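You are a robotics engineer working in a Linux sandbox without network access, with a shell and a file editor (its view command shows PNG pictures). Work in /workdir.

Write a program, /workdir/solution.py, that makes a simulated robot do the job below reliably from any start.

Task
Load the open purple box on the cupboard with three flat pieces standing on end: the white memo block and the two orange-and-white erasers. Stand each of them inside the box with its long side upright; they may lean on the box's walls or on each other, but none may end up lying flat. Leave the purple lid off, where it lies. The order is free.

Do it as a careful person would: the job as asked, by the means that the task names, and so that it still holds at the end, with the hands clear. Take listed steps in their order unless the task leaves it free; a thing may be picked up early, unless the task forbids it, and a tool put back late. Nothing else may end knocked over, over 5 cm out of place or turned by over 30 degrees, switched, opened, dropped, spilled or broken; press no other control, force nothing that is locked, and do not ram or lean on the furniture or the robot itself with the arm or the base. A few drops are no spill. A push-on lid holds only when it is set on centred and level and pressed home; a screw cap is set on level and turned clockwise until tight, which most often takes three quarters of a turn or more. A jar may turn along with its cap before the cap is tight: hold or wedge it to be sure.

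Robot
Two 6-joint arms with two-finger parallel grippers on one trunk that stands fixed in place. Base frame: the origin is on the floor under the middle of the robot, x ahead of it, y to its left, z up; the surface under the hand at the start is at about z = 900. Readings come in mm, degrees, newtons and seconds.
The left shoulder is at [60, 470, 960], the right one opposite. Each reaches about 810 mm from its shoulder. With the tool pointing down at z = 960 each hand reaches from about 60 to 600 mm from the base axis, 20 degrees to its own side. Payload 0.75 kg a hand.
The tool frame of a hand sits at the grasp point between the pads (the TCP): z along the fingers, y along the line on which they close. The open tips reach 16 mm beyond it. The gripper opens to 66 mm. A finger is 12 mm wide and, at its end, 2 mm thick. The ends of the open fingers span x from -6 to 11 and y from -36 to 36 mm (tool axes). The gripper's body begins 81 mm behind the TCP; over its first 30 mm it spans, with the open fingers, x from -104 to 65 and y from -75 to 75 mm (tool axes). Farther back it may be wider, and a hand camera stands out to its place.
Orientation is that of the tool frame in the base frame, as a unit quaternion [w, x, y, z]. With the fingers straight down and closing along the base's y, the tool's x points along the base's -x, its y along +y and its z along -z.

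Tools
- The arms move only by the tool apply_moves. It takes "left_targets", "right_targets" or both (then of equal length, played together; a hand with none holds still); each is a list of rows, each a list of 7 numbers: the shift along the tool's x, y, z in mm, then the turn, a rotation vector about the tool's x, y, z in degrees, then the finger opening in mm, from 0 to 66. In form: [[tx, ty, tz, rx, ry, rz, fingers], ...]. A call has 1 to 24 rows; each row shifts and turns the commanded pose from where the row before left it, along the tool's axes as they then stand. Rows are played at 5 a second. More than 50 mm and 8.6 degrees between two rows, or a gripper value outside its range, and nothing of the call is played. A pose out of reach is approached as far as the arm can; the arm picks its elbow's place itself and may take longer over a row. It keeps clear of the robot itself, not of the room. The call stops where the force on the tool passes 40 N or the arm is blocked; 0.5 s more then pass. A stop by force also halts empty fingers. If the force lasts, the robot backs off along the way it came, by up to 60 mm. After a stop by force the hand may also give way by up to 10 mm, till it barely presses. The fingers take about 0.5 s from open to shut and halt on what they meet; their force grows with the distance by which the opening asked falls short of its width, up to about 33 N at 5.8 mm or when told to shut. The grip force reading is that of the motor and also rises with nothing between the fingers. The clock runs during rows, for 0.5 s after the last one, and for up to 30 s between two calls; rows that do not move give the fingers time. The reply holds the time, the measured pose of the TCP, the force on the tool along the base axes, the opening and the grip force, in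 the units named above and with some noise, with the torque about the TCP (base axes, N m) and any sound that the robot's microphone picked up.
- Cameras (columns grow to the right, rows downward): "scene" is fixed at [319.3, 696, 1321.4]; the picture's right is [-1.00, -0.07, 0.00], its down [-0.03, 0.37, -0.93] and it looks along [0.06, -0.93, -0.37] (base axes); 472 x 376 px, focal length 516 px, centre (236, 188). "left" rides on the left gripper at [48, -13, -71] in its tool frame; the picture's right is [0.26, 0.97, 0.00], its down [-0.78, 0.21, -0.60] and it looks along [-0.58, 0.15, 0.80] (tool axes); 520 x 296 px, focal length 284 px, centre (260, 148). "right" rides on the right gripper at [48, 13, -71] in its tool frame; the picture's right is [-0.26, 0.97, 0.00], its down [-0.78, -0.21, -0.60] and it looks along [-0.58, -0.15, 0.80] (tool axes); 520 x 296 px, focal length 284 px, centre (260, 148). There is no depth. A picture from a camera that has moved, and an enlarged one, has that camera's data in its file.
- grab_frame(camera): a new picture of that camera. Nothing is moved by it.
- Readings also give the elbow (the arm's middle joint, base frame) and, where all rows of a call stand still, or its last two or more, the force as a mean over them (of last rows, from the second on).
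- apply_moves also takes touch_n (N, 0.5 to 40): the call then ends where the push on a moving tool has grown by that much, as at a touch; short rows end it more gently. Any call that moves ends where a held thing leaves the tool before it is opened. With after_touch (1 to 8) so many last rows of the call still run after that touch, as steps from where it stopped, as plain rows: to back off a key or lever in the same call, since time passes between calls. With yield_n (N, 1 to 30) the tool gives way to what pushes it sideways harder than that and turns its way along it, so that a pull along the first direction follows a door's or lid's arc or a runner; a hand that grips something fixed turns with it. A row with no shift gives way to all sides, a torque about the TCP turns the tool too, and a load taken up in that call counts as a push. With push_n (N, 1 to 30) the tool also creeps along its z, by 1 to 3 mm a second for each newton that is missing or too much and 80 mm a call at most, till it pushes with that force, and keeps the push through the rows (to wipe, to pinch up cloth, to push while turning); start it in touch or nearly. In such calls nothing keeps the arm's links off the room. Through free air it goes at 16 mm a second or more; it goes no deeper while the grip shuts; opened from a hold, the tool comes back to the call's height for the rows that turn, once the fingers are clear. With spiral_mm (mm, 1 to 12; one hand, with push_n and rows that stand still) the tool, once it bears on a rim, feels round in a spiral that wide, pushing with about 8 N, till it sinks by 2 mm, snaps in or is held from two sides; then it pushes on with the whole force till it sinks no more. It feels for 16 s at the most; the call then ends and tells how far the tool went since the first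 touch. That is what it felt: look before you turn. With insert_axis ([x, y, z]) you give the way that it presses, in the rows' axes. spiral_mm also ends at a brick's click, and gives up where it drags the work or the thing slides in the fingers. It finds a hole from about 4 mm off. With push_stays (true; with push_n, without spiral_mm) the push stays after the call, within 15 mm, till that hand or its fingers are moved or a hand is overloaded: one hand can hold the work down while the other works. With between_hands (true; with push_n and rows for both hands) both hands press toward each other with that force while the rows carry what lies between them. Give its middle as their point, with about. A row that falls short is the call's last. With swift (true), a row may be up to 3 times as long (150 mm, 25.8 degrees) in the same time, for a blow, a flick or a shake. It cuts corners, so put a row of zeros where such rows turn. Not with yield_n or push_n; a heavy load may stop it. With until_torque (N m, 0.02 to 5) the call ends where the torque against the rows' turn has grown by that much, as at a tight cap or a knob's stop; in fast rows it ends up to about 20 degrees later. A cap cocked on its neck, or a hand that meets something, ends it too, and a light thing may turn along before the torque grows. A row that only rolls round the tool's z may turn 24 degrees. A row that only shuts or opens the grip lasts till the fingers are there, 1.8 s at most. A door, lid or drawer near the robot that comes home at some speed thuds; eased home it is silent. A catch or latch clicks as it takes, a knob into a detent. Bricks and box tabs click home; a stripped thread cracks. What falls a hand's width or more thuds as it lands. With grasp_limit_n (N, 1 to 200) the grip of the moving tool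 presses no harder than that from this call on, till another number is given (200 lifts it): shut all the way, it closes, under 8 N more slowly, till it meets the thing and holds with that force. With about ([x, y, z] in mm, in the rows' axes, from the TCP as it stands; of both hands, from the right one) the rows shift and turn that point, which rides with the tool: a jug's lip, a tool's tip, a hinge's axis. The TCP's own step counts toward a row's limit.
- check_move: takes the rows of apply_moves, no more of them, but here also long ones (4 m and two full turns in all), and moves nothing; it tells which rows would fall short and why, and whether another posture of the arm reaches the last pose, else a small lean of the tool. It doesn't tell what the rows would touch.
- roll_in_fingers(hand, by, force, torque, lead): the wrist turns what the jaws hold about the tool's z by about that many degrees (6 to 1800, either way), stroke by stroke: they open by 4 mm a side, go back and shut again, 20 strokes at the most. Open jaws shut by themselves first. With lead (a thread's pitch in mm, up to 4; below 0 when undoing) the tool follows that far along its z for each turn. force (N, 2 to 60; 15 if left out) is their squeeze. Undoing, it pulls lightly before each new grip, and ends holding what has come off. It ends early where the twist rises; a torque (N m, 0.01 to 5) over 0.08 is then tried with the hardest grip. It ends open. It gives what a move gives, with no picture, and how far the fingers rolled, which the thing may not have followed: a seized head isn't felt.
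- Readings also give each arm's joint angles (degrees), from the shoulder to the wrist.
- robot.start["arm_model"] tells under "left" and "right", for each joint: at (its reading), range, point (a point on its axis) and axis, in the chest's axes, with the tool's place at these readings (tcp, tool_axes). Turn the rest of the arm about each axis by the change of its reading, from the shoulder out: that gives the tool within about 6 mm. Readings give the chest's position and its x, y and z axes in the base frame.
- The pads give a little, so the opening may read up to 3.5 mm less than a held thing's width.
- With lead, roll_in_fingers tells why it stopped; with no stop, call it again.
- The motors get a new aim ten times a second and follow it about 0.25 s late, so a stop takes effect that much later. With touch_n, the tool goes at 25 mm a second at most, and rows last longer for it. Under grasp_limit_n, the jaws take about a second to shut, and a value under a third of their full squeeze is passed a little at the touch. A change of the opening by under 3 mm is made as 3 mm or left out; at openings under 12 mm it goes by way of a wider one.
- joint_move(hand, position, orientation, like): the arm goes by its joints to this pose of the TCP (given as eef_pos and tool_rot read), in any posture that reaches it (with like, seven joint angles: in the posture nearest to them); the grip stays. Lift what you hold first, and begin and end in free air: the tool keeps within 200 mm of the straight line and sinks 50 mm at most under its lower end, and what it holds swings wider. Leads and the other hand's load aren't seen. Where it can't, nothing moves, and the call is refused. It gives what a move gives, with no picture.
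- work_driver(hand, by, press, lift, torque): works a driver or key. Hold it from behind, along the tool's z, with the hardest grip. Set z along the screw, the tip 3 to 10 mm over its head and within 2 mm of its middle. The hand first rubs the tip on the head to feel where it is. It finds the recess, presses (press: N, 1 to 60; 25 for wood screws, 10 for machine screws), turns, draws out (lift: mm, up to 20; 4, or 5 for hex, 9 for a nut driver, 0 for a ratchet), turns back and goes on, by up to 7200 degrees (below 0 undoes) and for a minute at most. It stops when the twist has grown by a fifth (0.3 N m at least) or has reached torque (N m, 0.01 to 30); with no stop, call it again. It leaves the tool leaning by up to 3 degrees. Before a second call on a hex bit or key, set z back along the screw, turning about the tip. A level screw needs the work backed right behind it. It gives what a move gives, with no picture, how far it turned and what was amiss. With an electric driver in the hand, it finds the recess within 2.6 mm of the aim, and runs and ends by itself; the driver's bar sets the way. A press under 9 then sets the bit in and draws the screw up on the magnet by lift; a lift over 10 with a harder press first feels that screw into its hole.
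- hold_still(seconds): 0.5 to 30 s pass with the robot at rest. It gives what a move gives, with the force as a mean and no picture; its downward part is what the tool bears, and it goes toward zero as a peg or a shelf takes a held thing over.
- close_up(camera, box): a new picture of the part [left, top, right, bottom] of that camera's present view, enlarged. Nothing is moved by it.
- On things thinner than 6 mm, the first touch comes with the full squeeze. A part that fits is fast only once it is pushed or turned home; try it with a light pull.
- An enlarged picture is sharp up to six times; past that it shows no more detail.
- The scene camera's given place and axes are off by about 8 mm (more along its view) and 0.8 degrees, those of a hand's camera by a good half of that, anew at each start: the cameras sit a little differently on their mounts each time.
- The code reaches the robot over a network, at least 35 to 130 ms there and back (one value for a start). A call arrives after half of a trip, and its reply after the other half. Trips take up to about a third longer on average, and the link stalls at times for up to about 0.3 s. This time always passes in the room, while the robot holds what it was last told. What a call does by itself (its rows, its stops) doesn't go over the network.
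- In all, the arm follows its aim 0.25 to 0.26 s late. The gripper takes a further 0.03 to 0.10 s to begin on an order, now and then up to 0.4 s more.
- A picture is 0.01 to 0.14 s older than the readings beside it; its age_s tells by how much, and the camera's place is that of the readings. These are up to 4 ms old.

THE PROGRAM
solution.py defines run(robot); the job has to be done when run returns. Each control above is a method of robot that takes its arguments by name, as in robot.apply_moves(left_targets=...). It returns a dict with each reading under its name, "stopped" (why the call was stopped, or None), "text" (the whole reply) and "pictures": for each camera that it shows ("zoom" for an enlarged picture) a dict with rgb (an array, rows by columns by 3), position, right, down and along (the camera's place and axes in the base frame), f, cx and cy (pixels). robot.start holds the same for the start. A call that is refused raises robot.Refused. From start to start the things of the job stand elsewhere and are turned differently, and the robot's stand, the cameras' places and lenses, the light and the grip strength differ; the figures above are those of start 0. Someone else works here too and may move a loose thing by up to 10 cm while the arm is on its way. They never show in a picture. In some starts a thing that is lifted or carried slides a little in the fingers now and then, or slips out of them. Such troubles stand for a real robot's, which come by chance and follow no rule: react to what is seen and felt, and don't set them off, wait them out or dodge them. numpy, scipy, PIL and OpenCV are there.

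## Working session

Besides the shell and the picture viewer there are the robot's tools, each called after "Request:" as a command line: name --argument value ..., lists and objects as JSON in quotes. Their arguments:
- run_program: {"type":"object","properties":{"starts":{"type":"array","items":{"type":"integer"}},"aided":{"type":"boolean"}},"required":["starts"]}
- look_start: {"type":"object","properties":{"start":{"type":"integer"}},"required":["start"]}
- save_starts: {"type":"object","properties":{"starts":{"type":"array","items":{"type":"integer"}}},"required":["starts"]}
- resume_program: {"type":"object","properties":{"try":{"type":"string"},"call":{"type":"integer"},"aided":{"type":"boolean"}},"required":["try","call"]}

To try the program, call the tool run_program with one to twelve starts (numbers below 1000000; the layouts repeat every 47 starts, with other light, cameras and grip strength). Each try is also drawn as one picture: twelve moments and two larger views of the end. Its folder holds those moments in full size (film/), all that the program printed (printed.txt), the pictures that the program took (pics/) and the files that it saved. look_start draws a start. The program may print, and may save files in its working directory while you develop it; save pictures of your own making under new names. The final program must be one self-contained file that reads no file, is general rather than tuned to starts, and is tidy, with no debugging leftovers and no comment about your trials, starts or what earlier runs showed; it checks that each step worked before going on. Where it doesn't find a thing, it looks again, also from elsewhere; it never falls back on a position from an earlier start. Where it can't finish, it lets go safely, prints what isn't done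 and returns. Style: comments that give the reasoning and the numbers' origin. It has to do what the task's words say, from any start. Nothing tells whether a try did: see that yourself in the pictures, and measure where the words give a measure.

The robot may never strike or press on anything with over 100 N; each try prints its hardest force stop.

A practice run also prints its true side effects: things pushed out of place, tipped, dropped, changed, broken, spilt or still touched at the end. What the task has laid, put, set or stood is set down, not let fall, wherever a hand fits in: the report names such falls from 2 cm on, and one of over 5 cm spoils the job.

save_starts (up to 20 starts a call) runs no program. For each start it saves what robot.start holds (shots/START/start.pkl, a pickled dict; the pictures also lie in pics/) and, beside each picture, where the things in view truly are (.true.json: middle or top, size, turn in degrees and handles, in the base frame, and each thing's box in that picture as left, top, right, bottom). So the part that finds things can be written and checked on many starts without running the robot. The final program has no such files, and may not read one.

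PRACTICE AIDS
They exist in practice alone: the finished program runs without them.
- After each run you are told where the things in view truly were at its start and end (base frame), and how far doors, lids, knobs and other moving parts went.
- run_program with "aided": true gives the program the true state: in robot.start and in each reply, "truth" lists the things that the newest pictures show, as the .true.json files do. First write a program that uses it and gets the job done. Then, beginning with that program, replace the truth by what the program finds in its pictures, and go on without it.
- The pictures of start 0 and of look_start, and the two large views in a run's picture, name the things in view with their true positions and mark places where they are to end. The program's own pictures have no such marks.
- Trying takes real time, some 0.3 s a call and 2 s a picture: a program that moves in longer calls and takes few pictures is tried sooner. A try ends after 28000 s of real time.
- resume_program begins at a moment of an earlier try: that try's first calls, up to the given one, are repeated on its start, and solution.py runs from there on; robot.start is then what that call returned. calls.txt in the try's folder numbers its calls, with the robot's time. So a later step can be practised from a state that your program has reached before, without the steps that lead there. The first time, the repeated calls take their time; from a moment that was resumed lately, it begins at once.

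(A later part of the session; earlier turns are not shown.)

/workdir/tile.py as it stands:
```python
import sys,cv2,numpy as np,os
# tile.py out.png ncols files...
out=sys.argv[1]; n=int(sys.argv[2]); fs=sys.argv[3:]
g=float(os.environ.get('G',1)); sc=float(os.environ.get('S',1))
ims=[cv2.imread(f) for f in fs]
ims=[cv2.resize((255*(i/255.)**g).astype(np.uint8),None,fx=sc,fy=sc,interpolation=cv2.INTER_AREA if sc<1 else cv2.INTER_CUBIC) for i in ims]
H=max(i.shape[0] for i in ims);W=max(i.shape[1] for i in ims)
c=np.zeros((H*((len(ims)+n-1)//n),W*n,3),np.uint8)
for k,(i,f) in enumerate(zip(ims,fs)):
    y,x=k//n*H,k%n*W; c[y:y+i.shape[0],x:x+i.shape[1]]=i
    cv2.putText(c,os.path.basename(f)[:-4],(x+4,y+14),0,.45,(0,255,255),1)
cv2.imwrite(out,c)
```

View /workdir/pics/t.png

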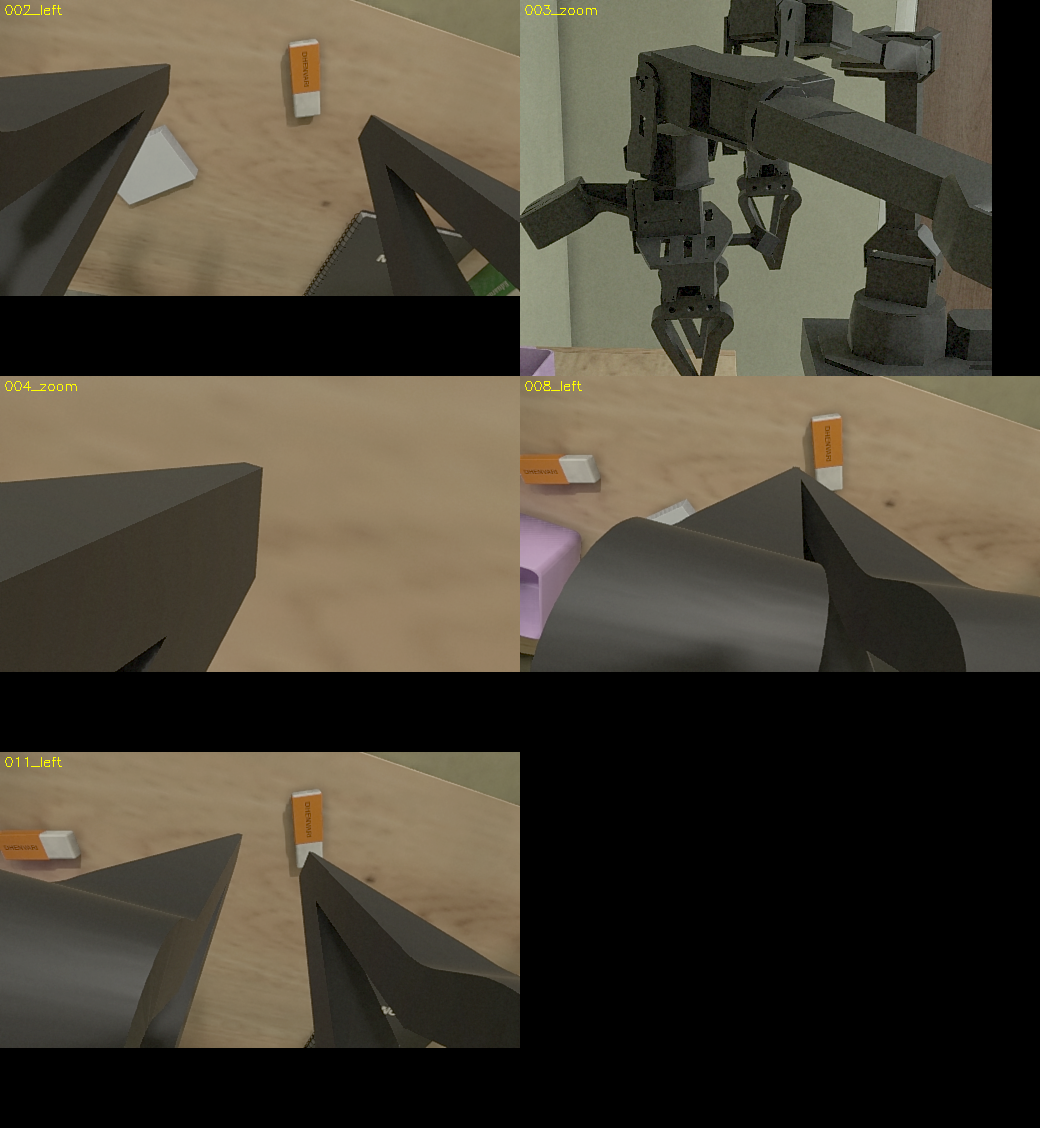

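```bash
mkdir -p /workdir/dev && cd /workdir/dev && cat > kin.py <<'EOF'
import numpy as np, pickle
from scipy.spatial.transform import Rotation as Rot
D=np.pi/180
SIDE={'left':1,'right':-1}
def Rx(a): c,s=np.cos(a*D),np.sin(a*D); return np.array([[1,0,0],[0,c,-s],[0,s,c]])
def Ry(a): c,s=np.cos(a*D),np.sin(a*D); return np.array([[c,0,s],[0,1,0],[-s,0,c]])
def Rz(a): c,s=np.cos(a*D),np.sin(a*D); return np.array([[c,-s,0],[s,c,0],[0,0,1]])
def T(R=np.eye(3),p=(0,0,0)):
    M=np.eye(4); M[:3,:3]=R; M[:3,3]=p; return M
def inv(M): return T(M[:3,:3].T,-M[:3,:3].T@M[:3,3])
def rv(R): return Rot.from_matrix(R).as_rotvec(degrees=True)
def Rv(v): return Rot.from_rotvec(v,degrees=True).as_matrix()
def q2R(q): return Rot.from_quat(np.r_[q[1:],q[0]]).as_matrix()
def R2q(R): q=Rot.from_matrix(R).as_quat(); return [float(x) for x in np.r_[q[3],q[:3]]]
UP=np.array([59.55,0,300.]); FORE=300.; HAND=200.
def sh(h): return np.array([60.,470.*SIDE[h],960.])
def canon(h,j): s=-SIDE[h]; return np.array([s*j[0],j[1],j[3],s*j[4],j[5],s*j[6]])
def raw(h,q): s=-SIDE[h]; return [float(x) for x in [s*q[0],q[1],0,q[2],s*q[3],q[4],s*q[5]]]
def fk(h,q,full=False):
    R0=Rz(q[0]); R1=R0@Ry(q[1]); e=sh(h)+R1@UP; R2=R1@Ry(q[2]); w=e+R2[:,2]*FORE
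    R3=R2@Rz(q[3]); R4=R3@Ry(q[4]); R=R4@Rz(q[5]); M=T(R,w+R[:,2]*HAND)
    if full: return M,np.array([sh(h),sh(h),e,w,w,w]),np.array([R0[:,2],R0[:,1],R0[:,1],R2[:,2],R3[:,1],R4[:,2]])
    return M
LO=np.array([-175,-104,2,-175,-105,-175.]);HI=np.array([175,70,178,175,126,175.])
def ik(h,M,flip=False):
    w=M[:3,3]-HAND*M[:3,2]-sh(h); r=np.hypot(w[0],w[1]); d=np.linalg.norm(w); L=np.linalg.norm(UP); a0=np.arctan2(UP[0],UP[2])/D
    c=(d*d-L*L-FORE**2)/(2*L*FORE)
    if abs(c)>1: return None
    b=np.arccos(c); q0=np.arctan2(w[1],w[0])/D
    q1=(np.arctan2(r,w[2])-np.arctan2(FORE*np.sin(b),L+FORE*np.cos(b)))/D-a0; q2=b/D+a0
    A=(Rz(q0)@Ry(q1+q2)).T@M[:3,:3]; s=-1 if flip else 1
    q=np.array([q0,q1,q2,np.arctan2(s*A[1,2],s*A[0,2])/D,s*np.arccos(np.clip(A[2,2],-1,1))/D,np.arctan2(s*A[2,1],-s*A[2,0])/D])
    return q if (q>=LO).all() and (q<=HI).all() else None
def tool(p,head,tilt,roll=0):
    "tool pointing down, tilted toward heading `head`; roll 0 = camera underneath"
    return T(Rz(head)@Ry(180-tilt)@Rz(roll),p)
def campose(p): return T(np.array([p['right'],p['down'],p['along']]).T,p['position'])
class Rig:
    def __init__(s,robot):
        s.r=robot; s.last=dict(robot.start); s.log=[]
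        s.cmd={h:s.pose(h) for h in SIDE}; s.open={h:66. for h in SIDE}
    def pose(s,h): return T(q2R(np.array(s.last[h+'_tool_rot'])),s.last[h+'_eef_pos'])
    def q(s,h): return canon(h,s.last[h+'_joint angles'])
    def upd(s,r):
        s.last.update(r)
        if r['stopped']: print('STOPPED',r['stopped'])
        return r
    def line(s,h,M,step=25,ang=6,opening=None,hold=0,**kw):
        if opening is not None: s.open[h]=opening
        A=s.cmd[h]; v=rv(A[:3,:3].T@M[:3,:3]); d=M[:3,3]-A[:3,3]
        n=max(1,int(np.ceil(max(np.linalg.norm(d)/step,np.linalg.norm(v)/ang))))
        rows=[];P=A
        for i in range(1,n+1):
            Q=T(A[:3,:3]@Rv(v*i/n),A[:3,3]+d*i/n); E=inv(P)@Q; rows.append([float(x) for x in np.r_[E[:3,3],rv(E[:3,:3]),s.open[h]]]); P=Q
        rows+=[[0,0,0,0,0,0,s.open[h]]]*hold
        for i in range(0,len(rows),24): r=s.upd(s.r.apply_moves(**{h+'_targets':rows[i:i+24]},**kw))
        s.cmd[h]=M; return r
    def jm(s,h,M):
        q=ik(h,M)
        r=s.upd(s.r.joint_move(hand=h,position=[float(x) for x in M[:3,3]],orientation=R2q(M[:3,:3]),like=raw(h,q))); s.cmd[h]=M; return r
    def err(s,h,tag=''):
        P=s.pose(h); C=s.cmd[h]; qc=ik(h,C)
        print(tag,h,'t',s.last['time_s'],'dp',np.round(P[:3,3]-C[:3,3],1),'dr',np.round(rv(P[:3,:3]@C[:3,:3].T),1),'dq',None if qc is None else np.round(s.q(h)-qc,2),'F',s.last[h+'_ft_force'])
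    def pic(s,cam,box=None,tag=''):
        r=s.r.grab_frame(camera=cam) if box is None else s.r.close_up(camera=cam,box=[float(x) for x in box])
        p=list(r['pictures'].values())[0]
        s.log.append(dict(cam=cam,tag=tag,pic=p,zoom=box,truth=r.get('truth'),state={k:v for k,v in s.last.items() if k not in('pictures','truth','text')},cmd=dict(s.cmd)))
        return p
    def save(s): pickle.dump(s.log,open('log.pkl','wb'))
def proj(p,X):
    q=(np.asarray(X)-p['position'])@np.array([p['right'],p['down'],p['along']]).T
    return q[...,:2]/q[...,2:]*p['f']+[p['cx'],p['cy']]
EOF
python3 - <<'EOF'
from kin import *
import os
for s in [0,1,6,9]:
    d=pickle.load(open(f'../shots/{s}/start.pkl','rb'))
    for h in SIDE:
        q=canon(h,d['arm_model'][h]['at']); M=fk(h,q); P=T(q2R(np.array(d[h+'_tool_rot'])),d[h+'_eef_pos'])
        print(np.round(M[:3,3]-P[:3,3],1),np.round(rv(M[:3,:3].T@P[:3,:3]),2),np.round(ik(h,P)-q,2))
        C=inv(M)@campose(d['pictures'][h]); print('   cam',np.round(C[:3,3],2),np.round(C[:3,:3].T,3).tolist())
EOF
cd /workdir && cat > solution.py <<'EOF'
import sys; sys.path.insert(0,'/workdir/dev')
from kin import *
import itertools
def corners(t):
    P=np.array(list(itertools.product([-.5,.5],repeat=3)))*t['size']
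    return P@Rz(t['yaw']).T+t['centre']
def run(robot):
    g=Rig(robot); tr=robot.start['truth']
    by=lambda n:[t for t in tr if t['name']==n]
    # does the command persist between calls?
    for i in range(6):
        M=g.cmd['left'].copy(); M[:3,3]+=[10,0,-3]; g.line('left',M); g.err('left','step')
    for i in range(4):
        g.upd(robot.hold_still(seconds=1)); g.err('left','hold')
    for i in range(4):
        g.line('left',g.cmd['left']); g.err('left','zero')
    for i in range(6):
        M=g.cmd['left'].copy(); M[:3,3]+=[0,0,2]; g.line('left',M); g.err('left','up2')
    def look(h,t,head,tilt,dist):
        R=tool([0,0,0],head,tilt)[:3,:3]; c=R@np.array([48,-13*SIDE[h],-71.]); al=R@np.array([-.45,.15*SIDE[h],.88])
        M=T(R,np.array(t['centre'])-al*dist-c)
        if ik(h,M) is None: print('no ik'); return
        g.jm(h,M); g.upd(robot.hold_still(seconds=.5)); g.err(h,'look')
        p=g.pic(h); u=proj(p,corners(t)); g.pic(h,np.r_[np.clip(u.min(0)-25,0,None),np.minimum(u.max(0)+25,[520,296])])
    g.jm('right',tool([300,-400,1100],0,0))
    look('left',by('eraser')[0],0,-30,170)
    look('left',by('eraser')[0],-60,0,170)
    look('left',by('memo block')[0],-45,-20,200)
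    look('left',by('memo block')[0],-20,10,200)
    g.jm('left',tool([300,400,1100],0,0))
    look('right',by('slot box')[0],40,-10,260)
    look('right',by('slot box')[0],10,10,260)
    look('right',by('slot box')[0],60,20,260)
    p=robot.start['pictures']['scene']
    for t in tr[:4]:
        u=proj(p,corners(t)); g.pic('scene',np.r_[u.min(0)-15,u.max(0)+15])
    g.save()
EOF
```

```text
[-0.1 -0.1 -0.2] [0.06 0.02 0.01] [ 0.03 -0.03 -0.   -0.04 -0.01  0.04]
   cam [ 48.36 -12.82 -72.02] [[0.257, 0.966, -0.0], [-0.775, 0.206, -0.597], [-0.577, 0.154, 0.802]]
[ 0.  -0.  -0.4] [-0.02  0.    0.05] [ 0.    0.01 -0.08  0.01  0.06  0.05]
   cam [ 47.48  12.94 -70.83] [[-0.256, 0.967, -0.001], [-0.775, -0.206, -0.597], [-0.577, -0.152, 0.802]]
[-0.1  0.1 -0.2] [-0.11 -0.03 -0.07] [-0.06  0.07 -0.14  0.1   0.13 -0.11]
   cam [ 48.01 -12.82 -71.81] [[0.257, 0.966, -0.0], [-0.775, 0.206, -0.597], [-0.577, 0.154, 0.802]]
[-0.1  0.1 -0.3] [-0.   -0.04  0.03] [ 0.   -0.01 -0.05 -0.03  0.04  0.02]
   cam [ 48.63  12.96 -70.93] [[-0.256, 0.967, -0.001], [-0.775, -0.206, -0.597], [-0.577, -0.152, 0.802]]
[-0.   0.  -0.5] [ 0.04 -0.09  0.02] [-0.02 -0.03 -0.07  0.04  0.01  0.01]
   cam [ 47.91 -12.62 -72.03] [[0.256, 0.967, 0.0], [-0.776, 0.205, -0.597], [-0.577, 0.152, 0.802]]
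[-0.2 -0.2 -0.2] [ 0.01 -0.13  0.06] [ 0.04 -0.03 -0.01 -0.01 -0.09  0.1 ]
   cam [ 48.43  12.18 -70.71] [[-0.258, 0.966, -0.0], [-0.775, -0.207, -0.597], [-0.577, -0.154, 0.802]]
[-0.1 -0.  -0.1] [ 0.02 -0.06 -0.03] [ 0.02  0.   -0.03 -0.06 -0.   -0.01]
   cam [ 48.09 -12.75 -71.81] [[0.257, 0.966, 0.002], [-0.775, 0.207, -0.597], [-0.577, 0.152, 0.802]]
[-0.1 -0.1 -0.1] [0.   0.02 0.05] [-0.01  0.06 -0.12  0.02  0.08  0.05]
   cam [ 47.85  12.98 -70.82] [[-0.256, 0.967, 0.001], [-0.776, -0.204, -0.597], [-0.577, -0.154, 0.802]]
```

Request:
run_program --starts '[0]' --aided true

```text
start 0: the program ran to its end; ended at 38 s after 46 calls; force stops 0; side effects: none; picture: runs/003_start0/film.png
truly, at the start (base frame, mm): memo block middle [479.0, 24.0, 907.0], turned 42.0 degrees; eraser middle [353.0, 144.0, 906.0], turned 24.0 degrees; eraser middle [429.0, -72.0, 906.0], turned 106.0 degrees; slot box middle [540.0, -116.0, 929.0], turned 82.0 degrees; slotted lid middle [580.0, -240.0, 904.0], turned 0.0 degrees; notebook middle [580.0, 330.0, 906.0], turned 90.0 degrees
truly, at the end (base frame, mm): memo block middle [479.0, 24.0, 907.0], turned 42.0 degrees; slot box top [540.0, -116.0, 904.0], turned 82.0 degrees; eraser middle [353.0, 144.0, 906.0], turned 24.0 degrees; eraser middle [429.0, -72.0, 906.0], turned 106.0 degrees; slot box middle [540.0, -116.0, 929.0], turned 82.0 degrees; slotted lid middle [580.0, -240.0, 904.0], turned 0.0 degrees; book middle [543.0, 476.0, 1017.0], turned -90.0 degrees; notebook middle [580.0, 330.0, 906.0], turned 90.0 degrees
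-2.4 -0.1  3.4] dr [-0.1 -0.1  0.1] dq [-0.25 -0.51  0.09 -0.06  0.09 -0.26] F [-12.5, 15.5, -10.4]
step left t 4.8 dp [-2.4  0.8  2.9] dr [-0.1 -0.1  0.1] dq [-0.16 -0.66  0.42 -0.07  0.   -0.27] F [-12.8, 16.1, -10.7]
hold left t 6.4 dp [-2.   0.8  2.9] dr [-0.1 -0.1  0.1] dq [-0.16 -0.56  0.32 -0.07  0.   -0.17] F [-9.6, 13.9, -8.8]
hold left t 8.0 dp [-2.   0.8  3.1] dr [-0.1 -0.1  0.1] dq [-0.16 -0.56  0.32 -0.07  0.   -0.17] F [-10.0, 12.0, -8.3]
hold left t 9.6 dp [-1.8  0.7  3.2] dr [-0.2 -0.1  0.1] dq [-0.16 -0.56  0.22 -0.07  0.   -0.17] F [-7.8, 10.7, -6.7]
hold left t 11.2 dp [-1.6  0.7  3.3] dr [-0.2 -0.1  0.1] dq [-0.06 -0.46  0.22 -0.07  0.   -0.17] F [-9.8, 13.3, -8.2]
zero left t 12.0 dp [-1.6  0.7  3.4] dr [-0.2 -0.1  0.1] dq [-0.06 -0.46  0.12 -0.07  0.   -0.17] F [-8.8, 11.9, -6.3]
zero left t 12.8 dp [-1.5  0.6  3.4] dr [-0.2 -0.1  0.1] dq [-0.06 -0.46  0.12 -0.07  0.   -0.17] F [-9.2, 11.2, -6.8]
zero left t 13.6 dp [-1.5  0.6  3.3] dr [-0.2 -0.1  0.1] dq [-0.06 -0.46  0.12 -0.07  0.   -0.17] F [-7.9, 11.2, -5.3]
zero left t 14.4 dp [-1.4  0.6  3.3] dr [-0.2 -0.2  0.1] dq [-0.06 -0.46  0.12 -0.07  0.1  -0.17] F [-8.5, 10.1, -5.6]
up2 left t 15.2 dp [-1.1  0.6  2.1] dr [-0.2 -0.1  0.1] dq [-0.06 -0.46  0.38 -0.07 -0.15 -0.17] F [-12.4, 15.8, -11.3]
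up2 left t 16.0 dp [-1.4  0.7  2.3] dr [-0.2 -0.1  0.1] dq [-0.06 -0.47  0.34 -0.07 -0.1  -0.17] F [-13.3, 16.9, -10.4]
up2 left t 16.8 dp [-1.2  0.7  2.1] dr [-0.2 -0.1  0.1] dq [-0.06 -0.49  0.41 -0.07 -0.16 -0.17] F [-12.8, 16.2, -11.2]
up2 left t 17.6 dp [-0.9  0.7  3.2] dr [-0.2 -0.1  0.1] dq [-0.06 -0.41  0.1  -0.07 -0.02 -0.17] F [-12.5, 16.4, -11.9]
up2 left t 18.4 dp [-1.   0.6  3. ] dr [-0.2 -0.1  0.1] dq [-0.06 -0.33  0.09 -0.07  0.01 -0.17] F [-12.8, 17.4, -11.7]
up2 left t 19.2 dp [-1.3  1.   1.5] dr [-0.2 -0.   0.1] dq [-0.06 -0.46  0.49 -0.07 -0.16 -0.07] F [-8.2, 12.6, -8.7]
look left t 23.2 dp [-1.2  0.3 -6.1] dr [0.8 0.4 0. ] dq [-0.19  0.31  0.84  0.24 -0.38 -0.02] F [-16.7, 12.6, -4.8]
look left t 26.1 dp [  0.2   0.4 -14.5] dr [1.7 1.6 0.1] dq [ 0.14  2.18 -0.08 -0.1   0.4   0.04] F [11.2, -12.4, 1.5]
no ik
look left t 29.2 dp [ 0.3  0.9 -9. ] dr [ 0.7  0.6 -0.1] dq [ 0.14  0.43  0.96 -0.02 -0.47  0.13] F [-11.1, 14.7, -5.1]
no ik
look right t 34.6 dp [-0.7 -2.1 -6.9] dr [-1.1  0.9  0.3] dq [-0.08  0.29  0.74 -0.    0.35 -0.45] F [-16.2, -18.1, -9.5]
look right t 37.6 dp [  1.6   1.5 -19. ] dr [-1.5  2.2 -0.1] dq [ 0.22  2.22  0.04 -0.31  0.25  0.23] F [17.6, 10.7, 5.3]
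```

```bash
cd /workdir && cat runs/003_start0/printed.txt | head -8; ls runs/003_start0/pics/*.png; G=0.7 python3 tile.py pics/t.png 3 $(ls runs/003_start0/pics/*.png | grep -v 000_)
```

```text
step left t 0.8 dp [-3.1  1.5  2.5] dr [ 0.  -0.   0.1] dq [-0.27 -0.64  0.47 -0.    0.04 -0.27] F [-9.2, 14.5, -9.6]
step left t 1.6 dp [-2.3  0.8  2.5] dr [-0.1 -0.   0.1] dq [-0.18 -0.44  0.23 -0.01  0.08 -0.28] F [-9.9, 15.0, -8.6]
step left t 2.4 dp [-1.1  0.5  2.5] dr [-0.1 -0.1  0.1] dq [-0.16 -0.3   0.   -0.03  0.17 -0.17] F [-10.6, 15.6, -9.9]
step left t 3.2 dp [-1.9  0.6  2.7] dr [-0.1 -0.1  0.1] dq [-0.12 -0.43  0.19 -0.04  0.11 -0.23] F [-10.9, 15.0, -9.7]
step left t 4.0 dp [-2.4 -0.1  3.4] dr [-0.1 -0.1  0.1] dq [-0.25 -0.51  0.09 -0.06  0.09 -0.26] F [-12.5, 15.5, -10.4]
step left t 4.8 dp [-2.4  0.8  2.9] dr [-0.1 -0.1  0.1] dq [-0.16 -0.66  0.42 -0.07  0.   -0.27] F [-12.8, 16.1, -10.7]
hold left t 6.4 dp [-2.   0.8  2.9] dr [-0.1 -0.1  0.1] dq [-0.16 -0.56  0.32 -0.07  0.   -0.17] F [-9.6, 13.9, -8.8]
hold left t 8.0 dp [-2.   0.8  3.1] dr [-0.1 -0.1  0.1] dq [-0.16 -0.56  0.32 -0.07  0.   -0.17] F [-10.0, 12.0, -8.3]
runs/003_start0/pics/000_left.png
runs/003_start0/pics/000_right.png
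runs/003_start0/pics/000_scene.png
runs/003_start0/pics/028_left.png
runs/003_start0/pics/029_zoom.png
runs/003_start0/pics/032_left.png
runs/003_start0/pics/033_zoom.png
runs/003_start0/pics/037_left.png
runs/003_start0/pics/038_zoom.png
runs/003_start0/pics/043_right.png
runs/003_start0/pics/044_zoom.png
runs/003_start0/pics/047_right.png
runs/003_start0/pics/048_zoom.png
runs/003_start0/pics/049_zoom.png
runs/003_start0/pics/050_zoom.png
runs/003_start0/pics/051_zoom.png
runs/003_start0/pics/052_zoom.png
```

View /workdir/pics/t.png

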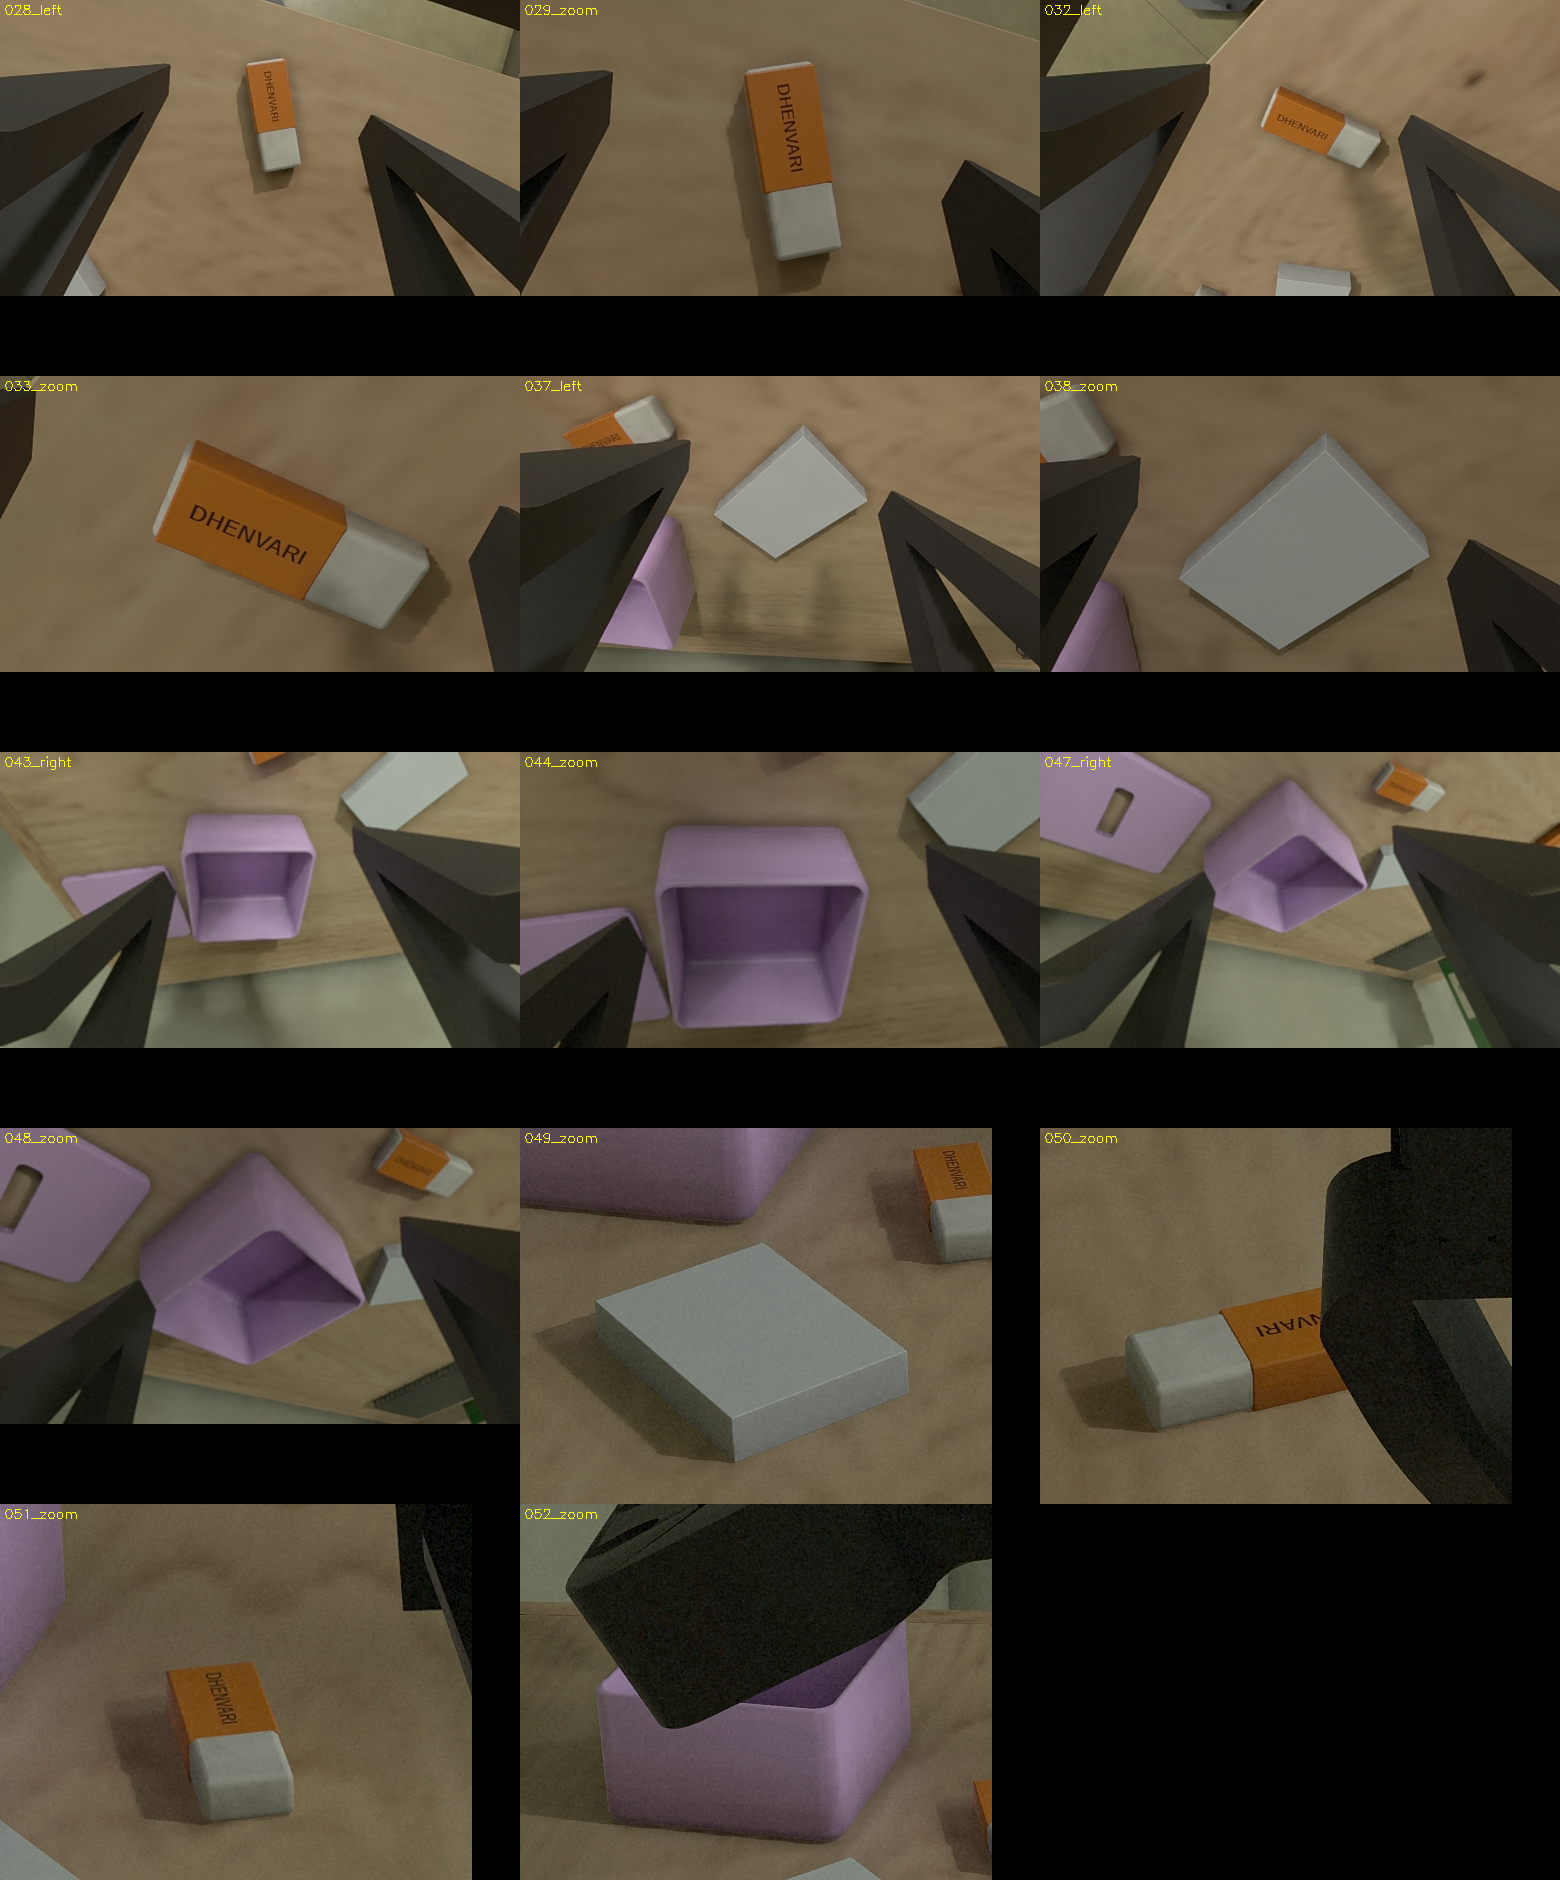

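```bash
cd /workdir && python3 -c "
import pickle
L=pickle.load(open('runs/003_start0/log.pkl','rb'))
for t in L[6]['truth']: print(t)
"
cat > solution.py <<'EOF'
import sys; sys.path.insert(0,'/workdir/dev')
from kin import *
import itertools
def corners(t):
    P=np.array(list(itertools.product([-.5,.5],repeat=3)))*t['size']
    return P@Rz(t['yaw']).T+t['centre']
def run(robot):
    g=Rig(robot); tr=robot.start['truth']; rng=np.random.default_rng(1)
    things=[t for t in tr if t['name'] in('memo block','slot box','eraser') and 'centre' in t]
    p=robot.start['pictures']['scene']
    for t in things:
        u=proj(p,corners(t)); g.pic('scene',np.r_[np.clip(u.min(0)-20,0,None),np.minimum(u.max(0)+20,[472,376])],tag=t)
    for h in ['left','right']:
        g.jm(h,tool([280,380*SIDE[h],1130],0,0))
    for h in ['left','right']:
        n=0; views=[]
        while len(views)<26:
            t=things[rng.integers(len(things))]
            if t['name']=='eraser' and rng.random()<.7: continue
            c=np.array(t['centre']); rad=np.arctan2(*(c-sh(h))[1::-1])/D
            kind=len(views)%2
            if kind==0: R=tool([0,0,0],rad+rng.uniform(-80,80),rng.uniform(0,40),0)[:3,:3]
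            else: R=tool([0,0,0],rad+rng.choice([-1,1])*rng.uniform(10,45),rng.uniform(45,65),180)[:3,:3]
            cc=R@np.array([48,-13*SIDE[h],-71.]); al=R@np.array([-.45,.15*SIDE[h],.88])
            M=T(R,c-al*rng.uniform(200,300)-cc); q=ik(h,M)
            if q is None or M[2,3]<1010 or abs(q[5])>170 or q[2]<25 or q[4]<15 or M[0,3]>640 or abs(M[1,3])>330: continue
            views.append((kind,q[5],t,M))
        views.sort(key=lambda v:v[1])
        for kind,_,t,M in views:
            try: g.jm(h,M)
            except robot.Refused as e: print('refused',e); continue
            g.upd(robot.hold_still(seconds=.5)); g.err(h,'look')
            p=g.pic(h,tag=t); u=proj(p,corners(t)); g.pic(h,np.r_[np.clip(u.min(0)-25,0,None),np.minimum(u.max(0)+25,[520,296])],tag=t)
        g.jm(h,tool([280,380*SIDE[h],1130],0,0))
        for o in [66,44,22]:
            g.line(h,g.cmd[h],opening=o,hold=3); g.pic(h,tag='fingers'); g.pic(h,[130,30,390,178],tag='fingers')
    g.save()
EOF
```

```text
{'name': 'memo block', 'centre': [479.0, 24.0, 907.0], 'size': [58.0, 82.0, 14.0], 'yaw': 42.0, 'tilt': 0, 'foot_top_z': [900.0, 914.0]}
{'name': 'slot box', 'top': [540.0, -116.0, 904.0], 'size': [94.0, 96.0], 'yaw': 82.0}
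{'name': 'eraser', 'centre': [353.0, 144.0, 906.0], 'size': [62.0, 22.0, 12.0], 'yaw': 24.0, 'tilt': 0, 'foot_top_z': [900.0, 912.0]}
{'name': 'eraser', 'centre': [429.0, -72.0, 906.0], 'size': [62.0, 22.0, 12.0], 'yaw': 106.0, 'tilt': 0, 'foot_top_z': [900.0, 912.0]}
{'name': 'slot box', 'centre': [540.0, -116.0, 929.0], 'size': [100.0, 102.0, 59.0], 'yaw': 82.0, 'tilt': 0, 'foot_top_z': [900.0, 959.0]}
{'name': 'slotted lid', 'centre': [580.0, -240.0, 904.0], 'size': [100.0, 102.0, 8.0], 'yaw': 0.0, 'tilt': 0, 'foot_top_z': [900.0, 908.0]}
{'name': 'book', 'centre': [543.0, 476.0, 1017.0], 'size': [32.0, 160.0, 235.0], 'yaw': -90.0, 'tilt': 0, 'foot_top_z': [900.0, 1135.0]}
{'name': 'notebook', 'centre': [580.0, 330.0, 906.0], 'size': [155.0, 210.0, 13.0], 'yaw': 90.0, 'tilt': 0, 'foot_top_z': [900.0, 913.0]}
```

Request:
run_program --starts '[0,11,13]' --aided true

```text
start 0: the program ran to its end; ended at 167 s after 234 calls; force stops 0; side effects: none; picture: runs/004_start0/film.png
truly, at the start (base frame, mm): memo block middle [479.0, 24.0, 907.0], turned 42.0 degrees; eraser middle [353.0, 144.0, 906.0], turned 24.0 degrees; eraser middle [429.0, -72.0, 906.0], turned 106.0 degrees; slot box middle [540.0, -116.0, 929.0], turned 82.0 degrees; slotted lid middle [580.0, -240.0, 904.0], turned 0.0 degrees; notebook middle [580.0, 330.0, 906.0], turned 90.0 degrees
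truly, at the end (base frame, mm): memo block middle [479.0, 24.0, 907.0], turned 42.0 degrees; eraser middle [353.0, 144.0, 906.0], turned 24.0 degrees; eraser middle [429.0, -72.0, 906.0], turned 106.0 degrees; glue stick middle [380.0, 550.0, 948.0], turned 0.0 degrees; book middle [543.0, 476.0, 1017.0], turned -90.0 degrees; book middle [543.0, 550.0, 1017.0], turned -90.0 degrees; notebook middle [580.0, 330.0, 906.0], turned 90.0 degrees; slot box middle [540.0, -116.0, 929.0], turned 82.0 degrees
-0.1   1.54 -0.44 -0.78 -0.34] F [-22.6, -16.8, -14.1]
look right t 108.6 dp [-0.4  0.3 -7.2] dr [-0.9  0.3  0.2] dq [ 0.2   0.27  0.83 -0.61 -0.37 -0.3 ] F [7.2, 3.3, 7.0]
look right t 111.2 dp [  2.2  -0.4 -24.6] dr [-1.4  2.5 -0.1] dq [-0.16  2.67 -0.02 -0.05  0.22 -0.06] F [19.9, 10.0, 3.5]
look right t 113.6 dp [  2.7   0.8 -22.7] dr [-2.   1.6  0.2] dq [-0.06  2.38  0.29 -0.25  0.1  -0.35] F [18.2, 15.9, 6.6]
look right t 116.5 dp [  0.2   1.3 -17.2] dr [-1.5  1.7  0.7] dq [ 0.13  2.08  0.09 -0.11  0.21 -0.54] F [13.1, 10.3, 2.0]
look right t 119.3 dp [ 0.2 -2.5 -6.2] dr [-0.5  0.6  0.1] dq [-0.25  0.19  0.85  0.08 -0.18 -0.46] F [-12.6, -10.7, -9.0]
look right t 121.9 dp [ 0.8 -1.3 -6.3] dr [-0.4  0.7 -0. ] dq [-0.29  0.2   0.86  0.23 -0.26 -0.3 ] F [-16.9, -15.4, -13.1]
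look right t 124.2 dp [ 1.2 -1.9 -2.9] dr [-0.4  0.3 -0. ] dq [-0.19  0.24  0.26 -0.06  0.04 -0.3 ] F [2.3, 2.3, 7.4]
look right t 127.0 dp [  0.2   2.8 -19.5] dr [-1.9  2.2  0.3] dq [ 0.09  2.57 -0.46  0.36  0.84 -0.34] F [12.6, 14.4, 4.3]
look right t 129.8 dp [ 1.1 -2.2 -7.1] dr [-0.9  0.3  0.1] dq [-0.18  0.26  0.91 -0.17 -0.36 -0.38] F [-12.0, -19.0, -8.5]
look right t 132.2 dp [  2.2   2.2 -21.2] dr [-2.3  1.5 -0.1] dq [-0.15  2.58 -0.16  0.14  0.4  -0.26] F [12.4, 19.3, 5.5]
look right t 134.8 dp [ 0.2 -1.3 -7.2] dr [-0.7  0.5  0.2] dq [-0.16  0.17  1.02  0.11 -0.35 -0.25] F [-11.4, -21.0, -10.1]
look right t 137.3 dp [  1.6   1.3 -20. ] dr [-2.3  1.  -0.2] dq [-0.18  2.38  0.08  0.22  0.14  0.02] F [7.9, 20.9, 5.1]
look right t 141.3 dp [  0.3   1.8 -16. ] dr [-0.9  1.6  0.4] dq [ 0.17  1.97  0.03 -0.08  0.06 -0.22] F [12.8, 6.1, -1.8]
look right t 143.7 dp [-1.9  0.4 -6.6] dr [-0.4  0.6  0.2] dq [ 0.14  0.24  0.65 -0.13 -0.08 -0.28] F [-12.6, 0.5, -2.6]
look right t 146.2 dp [ 0.1 -2.4 -7.5] dr [-0.5  0.9 -0.5] dq [-0.16  0.32  0.65 -0.24 -0.23  0.03] F [-17.1, -2.4, -4.1]
look right t 148.4 dp [  3.5   1.9 -21.8] dr [-0.8  2.4  0.5] dq [ 0.25  2.44 -0.09 -0.33  0.2  -0.04] F [19.8, 2.8, 1.7]
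look right t 151.1 dp [  3.7   0.2 -18. ] dr [-1.   1.7  0.1] dq [-0.15  2.05  0.06 -0.06  0.03 -0.52] F [15.9, 2.9, 1.1]
look right t 153.9 dp [-0.7 -2.4 -9.4] dr [-0.9  0.3 -0. ] dq [-0.03  0.25  0.93  0.   -0.22 -0.39] F [-10.2, -11.4, -0.9]
look right t 156.6 dp [-1.6 -1.1 -8.6] dr [-0.8  0.7  0. ] dq [ 0.13  0.38  0.63 -0.36 -0.05  0.17] F [-13.0, -11.1, -3.4]
look right t 158.9 dp [  3.2   2.7 -21.9] dr [-1.1  2.   0.4] dq [ 0.03  2.36  0.09  0.23 -0.05 -0.4 ] F [17.1, 9.6, 2.9]

start 11: the program ran to its end; ended at 153 s after 234 calls; force stops 0; side effects: none; picture: runs/004_start11/film.png
truly, at the start (base frame, mm): memo block middle [543.0, 164.0, 907.0], turned -100.0 degrees; eraser middle [411.0, 102.0, 906.0], turned 141.0 degrees; eraser middle [373.0, 9.0, 906.0], turned -117.0 degrees; slot box middle [561.0, -46.0, 929.0], turned 73.0 degrees; slotted lid middle [580.0, -190.0, 904.0], turned 0.0 degrees; notebook middle [580.0, 380.0, 906.0], turned 90.0 degrees; book middle [543.0, 526.0, 1017.0], turned -90.0 degrees; glue stick middle [380.0, 600.0, 948.0], turned 0.0 degrees; book middle [543.0, 563.0, 1017.0], turned -90.0 degrees
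truly, at the end (base frame, mm): memo block middle [543.0, 164.0, 907.0], turned -100.0 degrees; eraser middle [411.0, 102.0, 906.0], turned 141.0 degrees; eraser middle [373.0, 9.0, 906.0], turned -117.0 degrees; glue stick middle [380.0, 600.0, 948.0], turned 0.0 degrees; book middle [543.0, 526.0, 1017.0], turned -90.0 degrees; book middle [543.0, 563.0, 1017.0], turned -90.0 degrees; book middle [543.0, 600.0, 1017.0], turned -90.0 degrees; notebook middle [580.0, 380.0, 906.0], turned 90.0 degrees; slotted lid middle [580.0, -190.0, 904.0], turned 0.0 degrees
.07  0.42  0.34 -0.36] F [9.2, 15.8, 0.3]
look right t 96.3 dp [-0.8 -0.7 -7.1] dr [-0.6  0.4 -0. ] dq [ 0.12  0.28  0.83 -0.42 -0.39 -0.12] F [-17.1, -10.8, -5.9]
look right t 98.3 dp [ -0.7   1.  -10.2] dr [-0.9  1.2  0.2] dq [ 0.21  0.98  0.31 -0.08  0.13 -0.03] F [-12.9, -6.7, -6.8]
look right t 101.9 dp [  0.8   0.6 -18.9] dr [-2.2  0.8 -0.6] dq [-0.13  2.27 -0.2   0.46  0.33 -0.04] F [2.5, 16.4, -1.1]
look right t 105.5 dp [-1.4 -1.  -8.2] dr [-0.9  0.4  0.4] dq [ 0.17  0.45  0.57 -0.28  0.11 -0.34] F [-15.7, -12.0, -6.3]
look right t 107.8 dp [  2.2   1.9 -23.8] dr [-2.1  1.9  0.2] dq [-0.18  2.33  0.94  0.16 -0.37 -0.35] F [-1.6, 1.2, -7.4]
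look right t 110.1 dp [-1.4 -0.1 -8. ] dr [-0.9  1.   0.1] dq [ 0.17  0.46  0.7  -0.38  0.18 -0.05] F [-21.3, -12.3, -7.8]
look right t 112.4 dp [  1.8  -0.9 -27. ] dr [-1.6  2.2  0. ] dq [-0.21  2.54  0.37 -0.06 -0.08 -0.24] F [6.2, 3.2, -3.6]
look right t 114.6 dp [  2.    0.8 -23.9] dr [-1.6  2.1 -0. ] dq [-0.11  2.44  0.29  0.22  0.02 -0.26] F [12.8, 10.2, 2.6]
look right t 116.7 dp [ 0.1 -1.5 -7.7] dr [-0.7  0.8 -0.2] dq [-0.08  0.42  0.64  0.05 -0.03  0.02] F [-15.3, -14.5, -6.9]
look right t 119.3 dp [  1.9   0.3 -18.6] dr [-1.8  1.8  0. ] dq [-0.14  2.1   0.16 -0.01  0.27 -0.1 ] F [10.7, 7.6, 1.3]
look right t 122.3 dp [ 0.3 -1.1 -6.9] dr [-0.8  0.5  0.2] dq [-0.07  0.21  0.98  0.04 -0.34 -0.3 ] F [-13.2, -22.9, -10.4]
look right t 124.6 dp [ -0.4   2.4 -28.3] dr [-2.3  2.3  0.5] dq [ 0.14  3.03 -0.47  0.25  0.7  -0.51] F [19.5, 22.0, 5.8]
look right t 126.9 dp [  0.9   1.1 -26.6] dr [-2.5  1.9 -0.2] dq [-0.07  2.82 -0.3   0.47  0.55 -0.24] F [12.0, 18.8, 2.9]
look right t 129.1 dp [  1.4   1.2 -26.2] dr [-2.8  0.5  0.2] dq [-0.09  2.3   1.09 -0.11 -0.67 -0.16] F [1.6, 5.5, -5.7]
look right t 132.7 dp [  1.5   2.1 -26.2] dr [-1.6  1.9  0.6] dq [ 0.21  2.48 -0.11 -0.61  0.15 -0.3 ] F [16.3, 6.7, -1.3]
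look right t 134.7 dp [  2.4   0.1 -25.7] dr [-1.1  2.3  0.1] dq [-0.11  2.39  0.2   0.14  0.08 -0.23] F [17.4, 6.9, -2.7]
look right t 136.9 dp [  2.2   1.6 -24.5] dr [-1.9  1.8  0. ] dq [-0.11  2.38  0.05 -0.28  0.12  0.07] F [13.4, 11.0, -1.9]
look right t 140.1 dp [-0.2  1.2 -9.6] dr [-0.8  0.7 -0.1] dq [ 0.2   0.26  1.16 -0.11 -0.36 -0.2 ] F [-19.1, -13.2, -7.7]
look right t 143.4 dp [  2.7   1.2 -19.4] dr [-1.8  1.8  0.2] dq [-0.18  2.24 -0.09 -0.1   0.44 -0.21] F [12.3, 10.0, 1.9]
look right t 146.0 dp [-1.   1.7 -8.4] dr [-0.3  0.9  0.3] dq [ 0.09  0.4   0.64  0.22 -0.14 -0.16] F [-16.4, -9.1, -8.3]

start 13: the program ran to its end; ended at 148 s after 234 calls; force stops 0; side effects: none; picture: runs/004_start13/film.png
truly, at the start (base frame, mm): memo block middle [619.0, 121.0, 907.0], turned 3.0 degrees; eraser middle [526.0, 188.0, 906.0], turned -8.0 degrees; eraser middle [341.0, -67.0, 906.0], turned -126.0 degrees; slot box middle [557.0, -22.0, 929.0], turned 48.0 degrees; slotted lid middle [580.0, -190.0, 904.0], turned 0.0 degrees; notebook middle [580.0, 380.0, 906.0], turned 90.0 degrees; book middle [543.0, 526.0, 1017.0], turned -90.0 degrees
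truly, at the end (base frame, mm): memo block middle [619.0, 121.0, 907.0], turned 3.0 degrees; eraser middle [526.0, 188.0, 906.0], turned -8.0 degrees; eraser middle [341.0, -67.0, 906.0], turned -126.0 degrees; glue stick middle [380.0, 600.0, 948.0], turned 0.0 degrees; book middle [543.0, 526.0, 1017.0], turned -90.0 degrees; book middle [543.0, 563.0, 1017.0], turned -90.0 degrees; book middle [543.0, 600.0, 1017.0], turned -90.0 degrees; notebook middle [580.0, 380.0, 906.0], turned 90.0 degrees; slotted lid middle [580.0, -190.0, 904.0], turned 0.0 degrees
21  0.67  0.84 -0.57 -0.31 -0.12] F [-6.7, -3.3, -3.0]
look right t 92.6 dp [-2.  -3.3 -8.2] dr [-0.7  0.9  0.2] dq [-0.27  0.2   0.84  0.26  0.24 -0.54] F [-13.0, -11.7, -3.7]
look right t 94.8 dp [-0.2 -1.9 -7. ] dr [-0.4  0.6 -0. ] dq [-0.18  0.14  0.86  0.11 -0.25 -0.22] F [-13.8, -13.9, -7.7]
look right t 97.2 dp [ 1.  -0.6 -6.8] dr [-0.4  0.8  0.3] dq [-0.19  0.47  0.53  0.35 -0.04 -0.44] F [-13.9, -13.1, -8.7]
look right t 100.0 dp [  2.6   0.4 -20.6] dr [-1.9  1.8  0.3] dq [-0.22  2.4  -0.06  0.31  0.39 -0.75] F [14.5, 13.2, 3.5]
look right t 102.3 dp [-0.1 -2.1 -6.9] dr [-0.5  0.6  0.2] dq [-0.23  0.13  1.02  0.29 -0.39 -0.52] F [-12.0, -15.4, -7.9]
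look right t 104.6 dp [ 2.5  0.6 -8.9] dr [-0.7  0.5 -0.2] dq [-0.23  1.02  0.19  0.04 -0.36 -0.1 ] F [4.8, 4.3, 1.6]
look right t 106.9 dp [-2.7 -1.  -8.5] dr [-1.   1.   0.1] dq [ 0.03  0.44  0.5   0.37  0.37 -0.3 ] F [-13.5, -18.8, -5.4]
look right t 109.2 dp [  2.1   4.3 -17.9] dr [-2.2  0.4  0.2] dq [-0.05  2.38  0.06 -0.16 -0.12 -0.33] F [5.1, 14.3, 0.8]
look right t 111.9 dp [-2.8 -0.8 -8.7] dr [-1.   1.   0.3] dq [ 0.06  0.02  1.49  0.47 -0.17 -0.08] F [-13.8, -26.7, -7.2]
look right t 114.8 dp [  1.7   1.7 -17. ] dr [-2.6  0.5 -0. ] dq [-0.25  2.39 -0.16  0.19  0.25 -0.48] F [2.9, 19.5, 5.0]
look right t 117.2 dp [-1.7 -0.4 -5.4] dr [-0.9  0.1  0.7] dq [ 0.19  0.25  0.71  0.03 -0.12 -0.46] F [-4.9, -20.8, -10.4]
look right t 119.4 dp [  0.4   1.7 -19.2] dr [-2.4  0.8 -0.2] dq [-0.21  2.37 -0.02  0.45  0.12 -0.14] F [2.5, 22.2, 4.0]
look right t 123.1 dp [-1.4  1.2 -4.4] dr [-0.5  0.   0.7] dq [ 0.21  0.31  0.07 -0.31  0.22 -0.49] F [-1.7, -0.3, 5.7]
look right t 126.0 dp [  2.3   0.8 -10.5] dr [-0.9  1.3  0.3] dq [-0.26  1.59  0.07  0.18  0.42 -0.53] F [13.0, 5.6, 2.5]
look right t 128.6 dp [-3.6  0.  -8.9] dr [-0.8  0.7  0.6] dq [ 0.14  0.28  0.8   0.02  0.3  -0.63] F [-13.2, -7.3, -0.2]
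look right t 130.6 dp [-2.6 -0.9 -8.9] dr [-0.7  0.4  0.1] dq [ 0.19  0.09  1.07  0.19 -0.53 -0.7 ] F [-15.9, -7.3, -2.8]
look right t 133.2 dp [  1.7   1.4 -13.5] dr [-1.3  1.4  0.2] dq [ 0.04  1.93 -0.04 -0.17  0.16 -0.06] F [13.2, 9.3, 1.8]
look right t 135.3 dp [ -1.5  -0.1 -11.4] dr [-0.8  0.9 -0.2] dq [ 0.28  0.75  0.97  0.   -0.55 -0.05] F [-6.7, -3.6, -6.9]
look right t 138.6 dp [ -1.8   0.3 -12.3] dr [-1.2  1.   0.2] dq [ 0.18  0.36  0.85 -0.51  0.16  0.2 ] F [-24.0, -14.8, -3.4]
look right t 140.7 dp [  2.1   1.3 -31.5] dr [-1.9  1.8 -0.1] dq [ 0.03  2.37  0.27 -0.07 -0.04  0.05] F [7.9, 8.6, -1.2]
```

```bash
cd /workdir; df -h /workdir | tail -1; G=0.8 S=0.6 python3 tile.py pics/t.png 6 $(ls runs/004_start11/pics/*.png | grep -v 000_ | head -58 | tail -54)
```

```text
/dev/vda        252G  1.6G   80G   2% /
```

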